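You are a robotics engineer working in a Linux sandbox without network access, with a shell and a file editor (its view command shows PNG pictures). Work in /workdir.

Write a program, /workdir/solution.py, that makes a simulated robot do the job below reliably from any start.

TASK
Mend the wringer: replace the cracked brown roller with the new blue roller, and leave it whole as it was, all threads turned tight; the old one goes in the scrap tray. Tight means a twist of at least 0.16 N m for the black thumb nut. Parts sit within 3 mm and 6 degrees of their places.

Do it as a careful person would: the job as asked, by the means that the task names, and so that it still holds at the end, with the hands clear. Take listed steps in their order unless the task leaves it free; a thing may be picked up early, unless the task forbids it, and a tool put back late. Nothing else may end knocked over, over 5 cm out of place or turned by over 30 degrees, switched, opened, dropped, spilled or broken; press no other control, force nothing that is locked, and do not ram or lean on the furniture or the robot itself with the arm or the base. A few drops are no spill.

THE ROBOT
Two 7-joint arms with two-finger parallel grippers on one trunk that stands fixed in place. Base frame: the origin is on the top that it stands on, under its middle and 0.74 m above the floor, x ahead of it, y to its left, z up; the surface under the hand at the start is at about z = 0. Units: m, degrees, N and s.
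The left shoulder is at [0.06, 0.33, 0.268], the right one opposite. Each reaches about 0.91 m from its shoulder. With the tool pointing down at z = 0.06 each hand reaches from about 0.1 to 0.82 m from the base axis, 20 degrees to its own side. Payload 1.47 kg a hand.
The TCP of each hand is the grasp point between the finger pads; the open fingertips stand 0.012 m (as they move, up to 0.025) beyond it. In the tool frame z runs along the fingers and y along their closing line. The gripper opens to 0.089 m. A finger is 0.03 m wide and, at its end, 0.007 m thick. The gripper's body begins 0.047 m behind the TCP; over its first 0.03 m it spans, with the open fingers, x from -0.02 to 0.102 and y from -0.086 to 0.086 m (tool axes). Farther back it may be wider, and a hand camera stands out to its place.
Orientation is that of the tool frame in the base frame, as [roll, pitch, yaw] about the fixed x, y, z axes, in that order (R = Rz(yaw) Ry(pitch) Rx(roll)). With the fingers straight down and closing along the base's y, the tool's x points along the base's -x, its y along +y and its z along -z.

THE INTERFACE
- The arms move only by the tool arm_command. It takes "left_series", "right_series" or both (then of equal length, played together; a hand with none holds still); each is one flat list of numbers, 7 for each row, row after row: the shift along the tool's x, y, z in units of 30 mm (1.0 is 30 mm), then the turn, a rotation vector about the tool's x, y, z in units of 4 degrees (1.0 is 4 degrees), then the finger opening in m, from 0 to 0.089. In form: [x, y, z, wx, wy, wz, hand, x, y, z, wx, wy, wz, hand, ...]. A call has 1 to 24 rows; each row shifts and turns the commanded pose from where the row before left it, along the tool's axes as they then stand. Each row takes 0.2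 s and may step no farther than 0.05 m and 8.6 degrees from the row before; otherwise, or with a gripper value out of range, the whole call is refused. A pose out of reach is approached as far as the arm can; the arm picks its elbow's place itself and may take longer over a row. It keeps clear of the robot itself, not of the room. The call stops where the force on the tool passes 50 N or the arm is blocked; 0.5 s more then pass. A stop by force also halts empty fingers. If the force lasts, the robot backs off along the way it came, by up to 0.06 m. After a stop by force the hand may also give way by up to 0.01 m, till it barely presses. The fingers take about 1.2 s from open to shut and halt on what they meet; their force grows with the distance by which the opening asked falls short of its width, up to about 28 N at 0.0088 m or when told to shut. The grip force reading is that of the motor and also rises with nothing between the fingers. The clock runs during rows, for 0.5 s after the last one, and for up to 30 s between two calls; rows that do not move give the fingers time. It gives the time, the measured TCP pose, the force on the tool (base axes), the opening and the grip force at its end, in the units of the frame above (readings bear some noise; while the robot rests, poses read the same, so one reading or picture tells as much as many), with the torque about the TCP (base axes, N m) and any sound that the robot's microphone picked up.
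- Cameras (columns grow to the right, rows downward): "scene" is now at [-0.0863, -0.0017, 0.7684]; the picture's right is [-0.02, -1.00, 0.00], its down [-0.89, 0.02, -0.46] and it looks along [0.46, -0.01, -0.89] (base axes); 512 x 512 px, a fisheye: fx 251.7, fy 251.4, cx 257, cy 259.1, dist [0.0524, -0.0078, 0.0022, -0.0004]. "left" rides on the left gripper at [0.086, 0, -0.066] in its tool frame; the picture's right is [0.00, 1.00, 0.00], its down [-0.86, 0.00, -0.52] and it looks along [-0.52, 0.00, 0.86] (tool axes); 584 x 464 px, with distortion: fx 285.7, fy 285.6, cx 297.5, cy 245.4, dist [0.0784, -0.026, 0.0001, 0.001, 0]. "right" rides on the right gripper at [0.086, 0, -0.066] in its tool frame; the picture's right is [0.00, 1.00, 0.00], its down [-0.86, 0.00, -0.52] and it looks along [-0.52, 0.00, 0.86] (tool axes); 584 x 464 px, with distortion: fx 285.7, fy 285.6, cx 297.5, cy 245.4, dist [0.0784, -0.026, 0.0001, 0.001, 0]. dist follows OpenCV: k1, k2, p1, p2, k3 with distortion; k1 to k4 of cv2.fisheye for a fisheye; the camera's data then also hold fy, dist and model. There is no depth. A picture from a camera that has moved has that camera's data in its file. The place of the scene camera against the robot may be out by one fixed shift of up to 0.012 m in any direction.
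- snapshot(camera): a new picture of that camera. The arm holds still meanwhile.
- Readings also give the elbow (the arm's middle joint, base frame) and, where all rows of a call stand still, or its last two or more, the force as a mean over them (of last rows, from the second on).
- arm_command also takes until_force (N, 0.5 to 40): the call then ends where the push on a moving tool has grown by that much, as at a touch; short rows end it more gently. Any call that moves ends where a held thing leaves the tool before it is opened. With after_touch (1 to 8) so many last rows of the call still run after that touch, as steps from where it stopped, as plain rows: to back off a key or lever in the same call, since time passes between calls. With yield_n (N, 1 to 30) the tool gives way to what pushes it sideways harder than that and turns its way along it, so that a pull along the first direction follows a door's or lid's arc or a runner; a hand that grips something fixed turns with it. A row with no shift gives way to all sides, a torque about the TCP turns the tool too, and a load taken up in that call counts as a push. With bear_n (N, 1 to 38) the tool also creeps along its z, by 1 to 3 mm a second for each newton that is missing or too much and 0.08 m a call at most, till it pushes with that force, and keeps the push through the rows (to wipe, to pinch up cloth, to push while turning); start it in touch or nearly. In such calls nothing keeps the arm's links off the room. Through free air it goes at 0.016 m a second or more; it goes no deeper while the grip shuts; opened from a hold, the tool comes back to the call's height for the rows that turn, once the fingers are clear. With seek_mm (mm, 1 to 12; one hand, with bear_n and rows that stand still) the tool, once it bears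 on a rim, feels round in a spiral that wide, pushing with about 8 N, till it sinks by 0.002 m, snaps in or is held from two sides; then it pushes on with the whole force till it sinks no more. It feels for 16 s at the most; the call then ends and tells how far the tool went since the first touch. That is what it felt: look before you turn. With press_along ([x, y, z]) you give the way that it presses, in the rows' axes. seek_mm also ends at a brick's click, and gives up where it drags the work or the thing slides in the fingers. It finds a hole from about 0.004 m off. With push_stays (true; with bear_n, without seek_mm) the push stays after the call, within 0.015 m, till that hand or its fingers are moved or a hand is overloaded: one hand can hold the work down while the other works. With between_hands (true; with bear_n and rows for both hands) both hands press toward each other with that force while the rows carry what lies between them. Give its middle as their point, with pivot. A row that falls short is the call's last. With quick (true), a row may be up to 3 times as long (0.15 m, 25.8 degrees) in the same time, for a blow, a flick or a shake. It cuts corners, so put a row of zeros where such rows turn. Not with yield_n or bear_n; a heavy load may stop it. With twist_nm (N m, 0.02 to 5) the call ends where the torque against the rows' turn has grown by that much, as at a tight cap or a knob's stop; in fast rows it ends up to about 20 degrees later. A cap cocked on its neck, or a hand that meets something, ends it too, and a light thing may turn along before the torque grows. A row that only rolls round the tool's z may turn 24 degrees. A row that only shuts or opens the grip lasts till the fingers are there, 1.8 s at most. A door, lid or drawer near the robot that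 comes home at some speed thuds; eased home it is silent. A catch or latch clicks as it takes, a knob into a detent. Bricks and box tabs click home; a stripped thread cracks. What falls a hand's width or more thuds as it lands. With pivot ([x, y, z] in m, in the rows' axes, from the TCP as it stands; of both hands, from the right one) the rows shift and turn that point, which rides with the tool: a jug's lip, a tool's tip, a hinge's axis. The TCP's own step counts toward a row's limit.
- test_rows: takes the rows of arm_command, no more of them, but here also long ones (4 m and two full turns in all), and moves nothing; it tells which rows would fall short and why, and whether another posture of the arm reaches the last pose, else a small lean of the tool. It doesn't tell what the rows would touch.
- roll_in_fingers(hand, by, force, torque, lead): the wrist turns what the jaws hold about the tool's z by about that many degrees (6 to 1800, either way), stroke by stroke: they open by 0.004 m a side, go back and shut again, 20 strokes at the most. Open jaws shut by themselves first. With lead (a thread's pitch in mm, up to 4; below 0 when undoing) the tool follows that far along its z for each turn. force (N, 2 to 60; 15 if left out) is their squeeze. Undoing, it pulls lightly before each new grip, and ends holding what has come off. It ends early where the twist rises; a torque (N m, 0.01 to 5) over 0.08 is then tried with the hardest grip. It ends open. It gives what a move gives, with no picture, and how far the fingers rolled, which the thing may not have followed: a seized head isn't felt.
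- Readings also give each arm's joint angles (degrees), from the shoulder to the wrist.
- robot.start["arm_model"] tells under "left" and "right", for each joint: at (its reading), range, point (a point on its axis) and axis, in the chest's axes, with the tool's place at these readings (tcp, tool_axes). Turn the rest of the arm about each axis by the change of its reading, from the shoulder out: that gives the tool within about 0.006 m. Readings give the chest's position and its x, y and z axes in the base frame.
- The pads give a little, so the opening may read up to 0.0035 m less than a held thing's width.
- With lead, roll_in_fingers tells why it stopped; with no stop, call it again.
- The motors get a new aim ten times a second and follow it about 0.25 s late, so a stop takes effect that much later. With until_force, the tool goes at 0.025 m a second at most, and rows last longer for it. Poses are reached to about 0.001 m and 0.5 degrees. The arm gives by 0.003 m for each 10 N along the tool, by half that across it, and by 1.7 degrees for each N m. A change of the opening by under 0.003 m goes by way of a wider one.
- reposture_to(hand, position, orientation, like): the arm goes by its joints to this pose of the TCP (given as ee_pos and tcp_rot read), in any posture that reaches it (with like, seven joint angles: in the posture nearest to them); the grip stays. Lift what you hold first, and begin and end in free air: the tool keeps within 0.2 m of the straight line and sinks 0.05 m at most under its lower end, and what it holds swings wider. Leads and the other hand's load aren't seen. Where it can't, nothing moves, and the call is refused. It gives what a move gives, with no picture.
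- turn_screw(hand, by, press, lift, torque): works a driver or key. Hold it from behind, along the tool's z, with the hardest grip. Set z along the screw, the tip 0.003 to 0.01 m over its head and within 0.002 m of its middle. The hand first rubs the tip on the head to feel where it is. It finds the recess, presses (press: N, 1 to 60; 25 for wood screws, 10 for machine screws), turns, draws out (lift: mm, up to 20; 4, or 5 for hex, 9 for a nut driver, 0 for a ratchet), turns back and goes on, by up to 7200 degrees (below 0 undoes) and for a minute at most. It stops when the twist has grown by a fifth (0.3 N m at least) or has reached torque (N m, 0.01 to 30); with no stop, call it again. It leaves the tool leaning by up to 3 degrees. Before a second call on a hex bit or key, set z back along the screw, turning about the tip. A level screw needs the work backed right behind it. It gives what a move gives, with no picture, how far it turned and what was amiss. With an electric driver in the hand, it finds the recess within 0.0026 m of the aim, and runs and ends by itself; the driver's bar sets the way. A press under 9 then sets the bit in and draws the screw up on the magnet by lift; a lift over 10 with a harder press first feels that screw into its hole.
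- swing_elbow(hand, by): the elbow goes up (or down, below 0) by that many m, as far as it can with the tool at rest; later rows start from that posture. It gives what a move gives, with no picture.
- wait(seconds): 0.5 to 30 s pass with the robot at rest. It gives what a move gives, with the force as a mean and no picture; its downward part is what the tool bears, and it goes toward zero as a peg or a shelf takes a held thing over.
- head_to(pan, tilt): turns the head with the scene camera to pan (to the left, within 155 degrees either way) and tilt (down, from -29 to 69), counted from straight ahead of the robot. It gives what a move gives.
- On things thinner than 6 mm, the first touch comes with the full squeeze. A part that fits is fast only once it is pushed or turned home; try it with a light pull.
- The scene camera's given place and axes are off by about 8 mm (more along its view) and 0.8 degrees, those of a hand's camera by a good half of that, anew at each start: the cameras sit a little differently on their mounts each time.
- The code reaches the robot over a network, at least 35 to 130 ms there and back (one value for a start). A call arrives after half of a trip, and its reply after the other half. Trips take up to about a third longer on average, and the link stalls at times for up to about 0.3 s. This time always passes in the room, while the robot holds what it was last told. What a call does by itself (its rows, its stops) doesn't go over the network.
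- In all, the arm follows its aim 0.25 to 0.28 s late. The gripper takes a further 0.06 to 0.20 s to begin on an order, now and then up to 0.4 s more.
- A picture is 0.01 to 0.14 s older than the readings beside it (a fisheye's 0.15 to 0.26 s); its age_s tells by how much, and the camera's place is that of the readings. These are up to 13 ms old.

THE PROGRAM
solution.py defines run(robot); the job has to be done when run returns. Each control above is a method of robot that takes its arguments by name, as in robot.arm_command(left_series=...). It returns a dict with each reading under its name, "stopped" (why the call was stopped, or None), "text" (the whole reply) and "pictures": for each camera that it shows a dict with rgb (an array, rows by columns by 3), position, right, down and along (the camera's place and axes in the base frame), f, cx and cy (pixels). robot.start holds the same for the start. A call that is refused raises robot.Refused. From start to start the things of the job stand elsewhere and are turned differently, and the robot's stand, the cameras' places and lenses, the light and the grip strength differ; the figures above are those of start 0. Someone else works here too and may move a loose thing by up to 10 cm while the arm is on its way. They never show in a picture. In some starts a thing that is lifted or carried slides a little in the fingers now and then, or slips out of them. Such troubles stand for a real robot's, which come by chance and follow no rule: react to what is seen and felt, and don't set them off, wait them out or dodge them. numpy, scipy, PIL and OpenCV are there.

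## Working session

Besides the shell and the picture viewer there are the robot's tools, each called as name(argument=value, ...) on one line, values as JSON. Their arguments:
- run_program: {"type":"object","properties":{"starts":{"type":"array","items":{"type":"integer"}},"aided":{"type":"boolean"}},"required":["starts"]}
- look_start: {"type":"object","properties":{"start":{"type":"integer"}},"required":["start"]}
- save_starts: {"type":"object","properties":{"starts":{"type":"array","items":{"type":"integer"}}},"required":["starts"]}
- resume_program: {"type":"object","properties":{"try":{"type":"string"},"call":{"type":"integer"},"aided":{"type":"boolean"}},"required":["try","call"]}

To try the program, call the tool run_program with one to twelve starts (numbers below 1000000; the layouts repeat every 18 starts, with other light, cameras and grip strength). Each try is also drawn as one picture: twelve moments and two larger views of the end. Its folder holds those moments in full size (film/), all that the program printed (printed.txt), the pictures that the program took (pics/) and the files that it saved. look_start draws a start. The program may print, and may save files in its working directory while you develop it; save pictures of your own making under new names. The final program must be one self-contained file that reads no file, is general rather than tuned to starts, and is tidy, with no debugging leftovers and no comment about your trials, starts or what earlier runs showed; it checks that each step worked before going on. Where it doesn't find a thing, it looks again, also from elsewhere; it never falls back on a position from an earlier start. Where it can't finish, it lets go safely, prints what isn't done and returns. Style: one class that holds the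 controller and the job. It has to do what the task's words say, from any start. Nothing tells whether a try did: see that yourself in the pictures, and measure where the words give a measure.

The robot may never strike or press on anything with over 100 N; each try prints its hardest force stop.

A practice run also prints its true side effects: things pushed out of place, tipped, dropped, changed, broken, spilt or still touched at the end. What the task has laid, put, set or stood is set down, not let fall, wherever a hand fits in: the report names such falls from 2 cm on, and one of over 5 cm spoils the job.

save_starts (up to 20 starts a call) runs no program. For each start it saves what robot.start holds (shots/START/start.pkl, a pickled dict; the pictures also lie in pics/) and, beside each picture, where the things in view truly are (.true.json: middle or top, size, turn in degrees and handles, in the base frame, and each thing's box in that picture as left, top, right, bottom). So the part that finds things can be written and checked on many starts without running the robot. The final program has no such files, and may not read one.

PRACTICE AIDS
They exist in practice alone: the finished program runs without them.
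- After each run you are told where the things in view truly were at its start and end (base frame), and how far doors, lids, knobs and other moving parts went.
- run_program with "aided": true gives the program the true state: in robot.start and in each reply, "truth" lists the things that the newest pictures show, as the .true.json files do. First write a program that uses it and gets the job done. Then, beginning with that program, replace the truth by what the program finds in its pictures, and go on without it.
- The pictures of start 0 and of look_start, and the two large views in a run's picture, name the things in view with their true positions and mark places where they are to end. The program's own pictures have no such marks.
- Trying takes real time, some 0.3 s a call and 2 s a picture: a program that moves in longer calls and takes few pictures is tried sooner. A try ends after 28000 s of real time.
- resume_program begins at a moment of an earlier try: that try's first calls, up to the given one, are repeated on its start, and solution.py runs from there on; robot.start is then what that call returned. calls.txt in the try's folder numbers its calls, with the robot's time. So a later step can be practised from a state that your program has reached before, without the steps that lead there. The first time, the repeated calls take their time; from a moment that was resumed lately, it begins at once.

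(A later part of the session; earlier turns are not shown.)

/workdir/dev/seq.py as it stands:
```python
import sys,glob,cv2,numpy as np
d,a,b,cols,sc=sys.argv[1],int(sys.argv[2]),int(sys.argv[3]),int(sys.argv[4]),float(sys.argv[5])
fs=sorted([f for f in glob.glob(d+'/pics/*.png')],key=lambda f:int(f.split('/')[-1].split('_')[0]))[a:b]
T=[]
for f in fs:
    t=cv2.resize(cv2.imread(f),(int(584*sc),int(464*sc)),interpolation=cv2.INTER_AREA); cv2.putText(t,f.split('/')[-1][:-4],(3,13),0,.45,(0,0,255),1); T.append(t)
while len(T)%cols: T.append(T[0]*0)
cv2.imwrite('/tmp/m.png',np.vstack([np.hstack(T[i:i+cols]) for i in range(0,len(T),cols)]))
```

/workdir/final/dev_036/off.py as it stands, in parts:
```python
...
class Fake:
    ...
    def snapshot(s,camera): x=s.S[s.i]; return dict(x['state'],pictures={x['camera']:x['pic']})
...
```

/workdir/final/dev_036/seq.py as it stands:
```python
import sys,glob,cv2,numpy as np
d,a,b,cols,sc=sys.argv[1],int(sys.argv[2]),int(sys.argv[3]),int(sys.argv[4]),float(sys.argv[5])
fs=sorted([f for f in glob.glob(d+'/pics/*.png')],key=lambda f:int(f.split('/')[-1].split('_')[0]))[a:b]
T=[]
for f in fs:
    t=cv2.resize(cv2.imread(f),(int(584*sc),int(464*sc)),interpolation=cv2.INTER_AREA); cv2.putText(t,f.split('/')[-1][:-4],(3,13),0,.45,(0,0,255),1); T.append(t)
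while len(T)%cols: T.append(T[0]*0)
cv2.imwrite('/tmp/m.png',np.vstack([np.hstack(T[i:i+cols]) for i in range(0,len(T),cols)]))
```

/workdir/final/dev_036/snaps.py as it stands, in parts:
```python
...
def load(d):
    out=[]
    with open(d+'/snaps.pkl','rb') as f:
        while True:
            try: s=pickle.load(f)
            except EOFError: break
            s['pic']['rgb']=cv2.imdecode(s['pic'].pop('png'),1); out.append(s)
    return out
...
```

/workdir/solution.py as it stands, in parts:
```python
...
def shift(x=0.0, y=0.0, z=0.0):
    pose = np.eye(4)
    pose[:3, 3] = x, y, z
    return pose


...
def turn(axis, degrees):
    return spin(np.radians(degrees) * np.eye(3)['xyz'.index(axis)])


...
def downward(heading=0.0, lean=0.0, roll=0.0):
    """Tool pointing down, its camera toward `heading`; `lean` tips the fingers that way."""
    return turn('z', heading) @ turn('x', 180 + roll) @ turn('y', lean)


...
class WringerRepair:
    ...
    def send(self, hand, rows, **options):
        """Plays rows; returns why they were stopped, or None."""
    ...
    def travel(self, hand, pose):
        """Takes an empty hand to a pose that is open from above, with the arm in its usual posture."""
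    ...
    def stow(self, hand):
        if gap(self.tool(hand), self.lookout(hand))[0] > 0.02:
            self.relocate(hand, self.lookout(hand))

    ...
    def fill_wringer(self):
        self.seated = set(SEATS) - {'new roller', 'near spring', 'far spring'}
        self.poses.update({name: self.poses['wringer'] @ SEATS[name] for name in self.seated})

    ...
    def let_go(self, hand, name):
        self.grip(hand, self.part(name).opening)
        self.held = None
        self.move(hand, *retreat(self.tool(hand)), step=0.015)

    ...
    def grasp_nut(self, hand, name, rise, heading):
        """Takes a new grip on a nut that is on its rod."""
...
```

View /tmp/a.png

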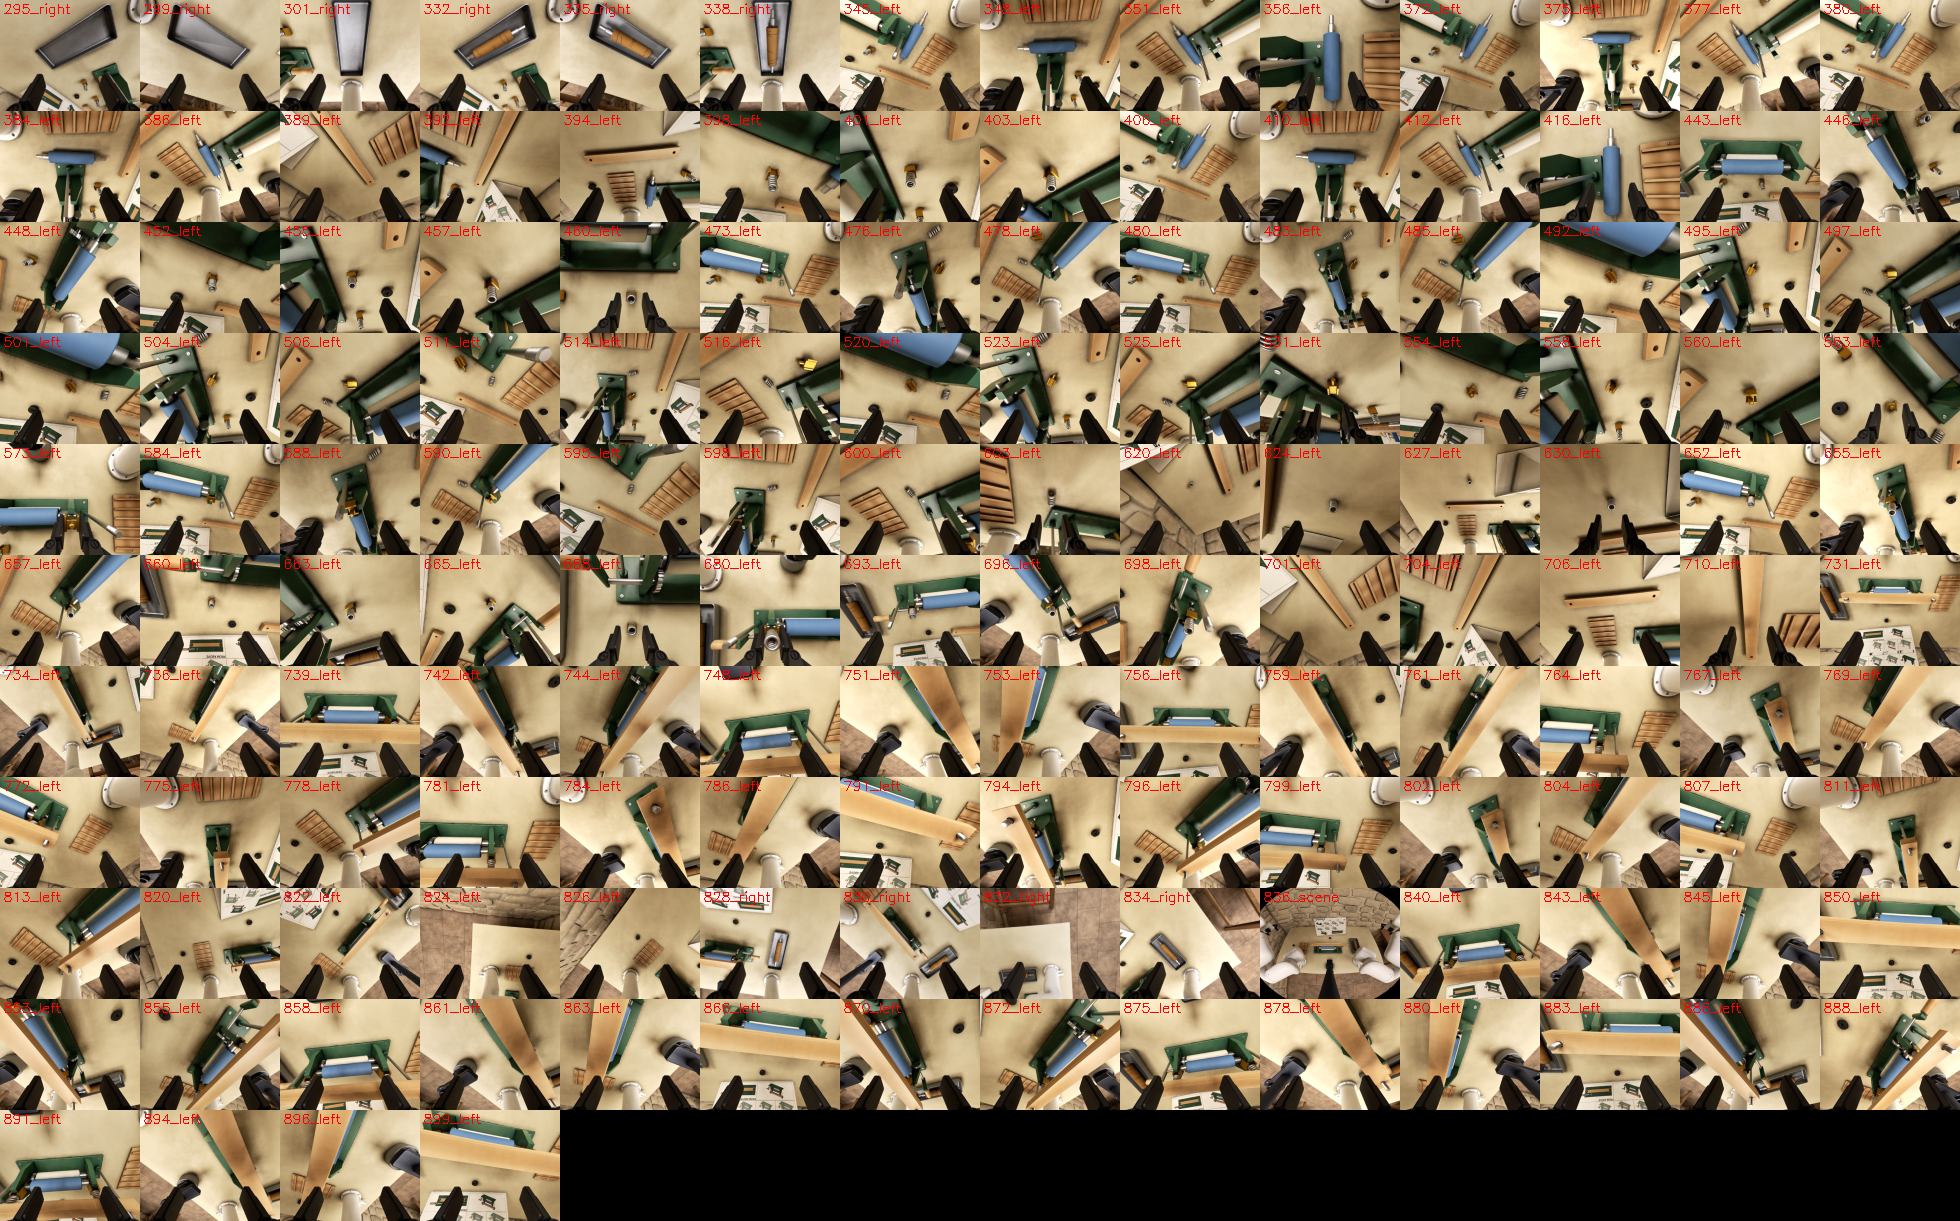

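View /tmp/b.png

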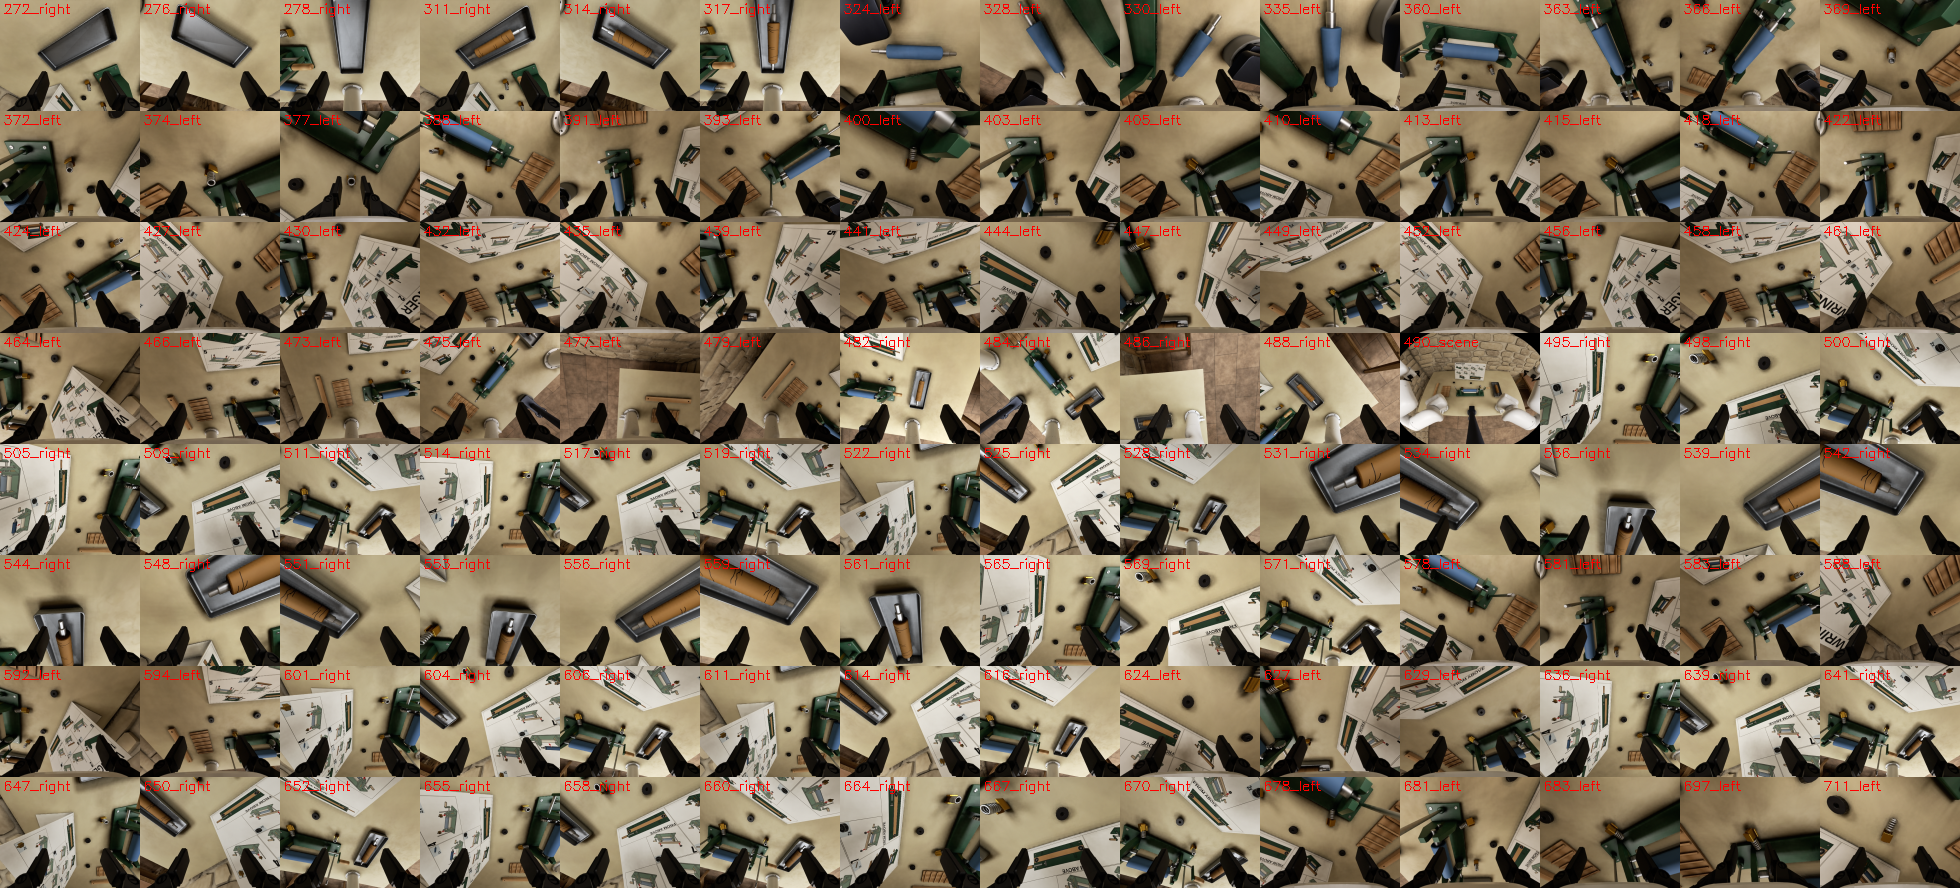

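save_starts(starts=[382])

```text
shots/382: start.pkl, pics/000_scene.true.json, pics/000_right.true.json, pics/000_left.true.json
```

```bash
cd /workdir && python3 dev/seq.py runs/036_start379 28 98 14 0.24; tail -2 runs/036_start382/calls.txt; cp final/solution_036.py solution.py && cat >> solution.py <<'E'


def run(robot):
    import pickle
    class Proxy:
        start = pickle.load(open('/workdir/shots/382/start.pkl', 'rb'))
        def __getattr__(self, name): return getattr(robot, name)
    w = WringerRepair(Proxy()); w.state = robot.start
    w.poses['wringer'] = shift(0.245, 0.02) @ turn('z', -90); w.fill_wringer()
    for y in (0.125, -0.085):
        w.travel('left', shift(0.245, y, 0.14) @ downward(0, -25) @ shift(z=-0.13))
        r = robot.snapshot(camera='left')
        print([(t['name'], t['centre'], t['yaw'], t['tilt']) for t in r['truth'] if any(k in t['name'] for k in ('spring', 'bearing', 'bar'))])
    for name in ('near nut', 'far nut'):
        print(name, w.grasp_nut('left', name, 0, 0))
        zero, out = w.state['left_ft_torque'][2], []
        for i in range(14):
            w.send('left', [[0, 0, 0, 0, 0, 0.4, w.opening['left']]])
            out.append(round(w.state['left_ft_torque'][2] - zero, 2))
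        print('twist while turning on, per 1.6 degrees:', out)
        w.let_go('left', name)
    w.stow('left'); robot.snapshot(camera='scene')
E
```

```text
1201 2769.9 s reposture_to
1202 2770.7 s arm_command
```

View /tmp/m.png

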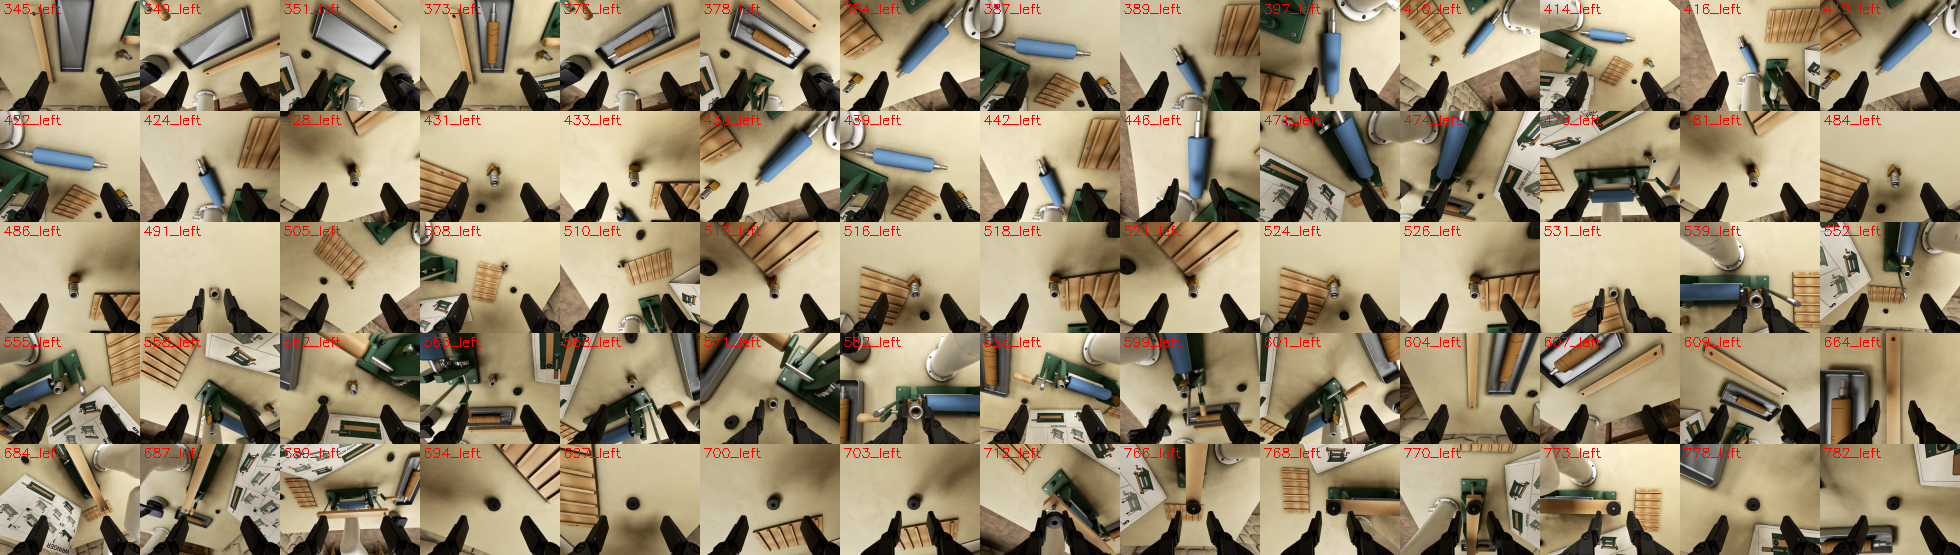

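resume_program(try="036_start382", call=1202, aided=true)

```text
start 382: the program ran to its end; ended at 2839 s after 54 calls; force stops 0; side effects: none; picture: runs/039_start382/film.png
truly, at the start (base frame, m): white geared roller middle [0.244, 0.02, 0.062], turned -90.0 degrees; blue roller middle [0.257, 0.21, 0.02], turned -179.0 degrees; pressure bar middle [0.244, 0.02, 0.176], turned -90.0 degrees; black thumb nut middle [0.245, 0.17, 0.195], turned -90.0 degrees; black thumb nut middle [0.245, -0.13, 0.195], turned -90.0 degrees; cracked brown roller middle [0.244, 0.02, 0.102], turned -90.0 degrees; wringer scrap top [0.315, -0.33, 0.004], turned -90.0 degrees
truly, at the end (base frame, m): white geared roller middle [0.245, 0.02, 0.062], turned -90.0 degrees; blue roller middle [0.244, 0.021, 0.102], turned -90.0 degrees; pressure bar middle [0.245, 0.021, 0.176], turned -90.0 degrees; bronze bearing middle [0.245, 0.126, 0.129], turned -90.0 degrees; pressure spring middle [0.246, 0.125, 0.151], turned -168.0 degrees; bronze bearing middle [0.245, -0.085, 0.129], turned -90.0 degrees; pressure spring middle [0.247, -0.085, 0.151], turned -90.0 degrees; black thumb nut middle [0.245, 0.17, 0.195], turned -17.0 degrees; black thumb nut middle [0.245, -0.13, 0.195], turned -40.0 degrees; cracked brown roller middle [0.316, -0.331, 0.024], turned 180.0 degrees; wringer scrap top [0.315, -0.33, 0.004], turned -90.0 degrees
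[('pressure bar', [0.245, 0.021, 0.176], -90.0, 2), ('bronze bearing', [0.245, 0.126, 0.129], -90.0, 2), ('pressure spring', [0.246, 0.125, 0.151], -168.0, 2), ('bronze bearing', [0.245, -0.085, 0.129], -90.0, 3), ('pressure spring', [0.247, -0.085, 0.151], -90.0, 3)]
[('pressure bar', [0.245, 0.021, 0.176], -90.0, 2), ('bronze bearing', [0.245, 0.126, 0.129], -90.0, 2), ('pressure spring', [0.246, 0.125, 0.151], -168.0, 2), ('bronze bearing', [0.245, -0.085, 0.129], -90.0, 3), ('pressure spring', [0.247, -0.085, 0.151], -90.0, 3)]
near nut True
twist while turning on, per 1.6 degrees: [0.64, 0.66, 0.64, 0.56, 0.57, 0.56, 0.48, 0.51, 0.49, 0.43, 0.4, 0.43, 0.37, 0.33]
far nut True
twist while turning on, per 1.6 degrees: [0.28, 0.31, 0.26, 0.5, 0.49, 0.48, 0.44, 0.44, 0.37, 0.34, 0.34, 0.32, 0.33, 0.24]
```

```bash
cd /workdir && cp final/solution_036.py solution.py; md5sum solution.py runs/036_start383/solution.py
```

```text
572df3b9b4866db2a76a47d22ef24a2f  solution.py
572df3b9b4866db2a76a47d22ef24a2f  runs/036_start383/solution.py
```

```bash
cd /workdir; md5sum solution.py runs/036_start372/solution.py runs/036_start383/solution.py; python3 -m py_compile solution.py && echo compiles; grep -nE "open\(|pickle|truth|note\(|/workdir" solution.py; grep -c "^class " solution.py; tail -4 solution.py
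```

```text
572df3b9b4866db2a76a47d22ef24a2f  solution.py
572df3b9b4866db2a76a47d22ef24a2f  runs/036_start372/solution.py
572df3b9b4866db2a76a47d22ef24a2f  runs/036_start383/solution.py
compiles
1


def run(robot):
    WringerRepair(robot).mend()
```

```bash
cd /workdir && md5sum solution.py final/solution_036.py && python3 -m py_compile solution.py && echo compiles; grep -c '^class ' solution.py; grep -nE 'open\(|pickle|np\.load|imread|"truth"' solution.py | head
```

```text
572df3b9b4866db2a76a47d22ef24a2f  solution.py
572df3b9b4866db2a76a47d22ef24a2f  final/solution_036.py
compiles
1
```

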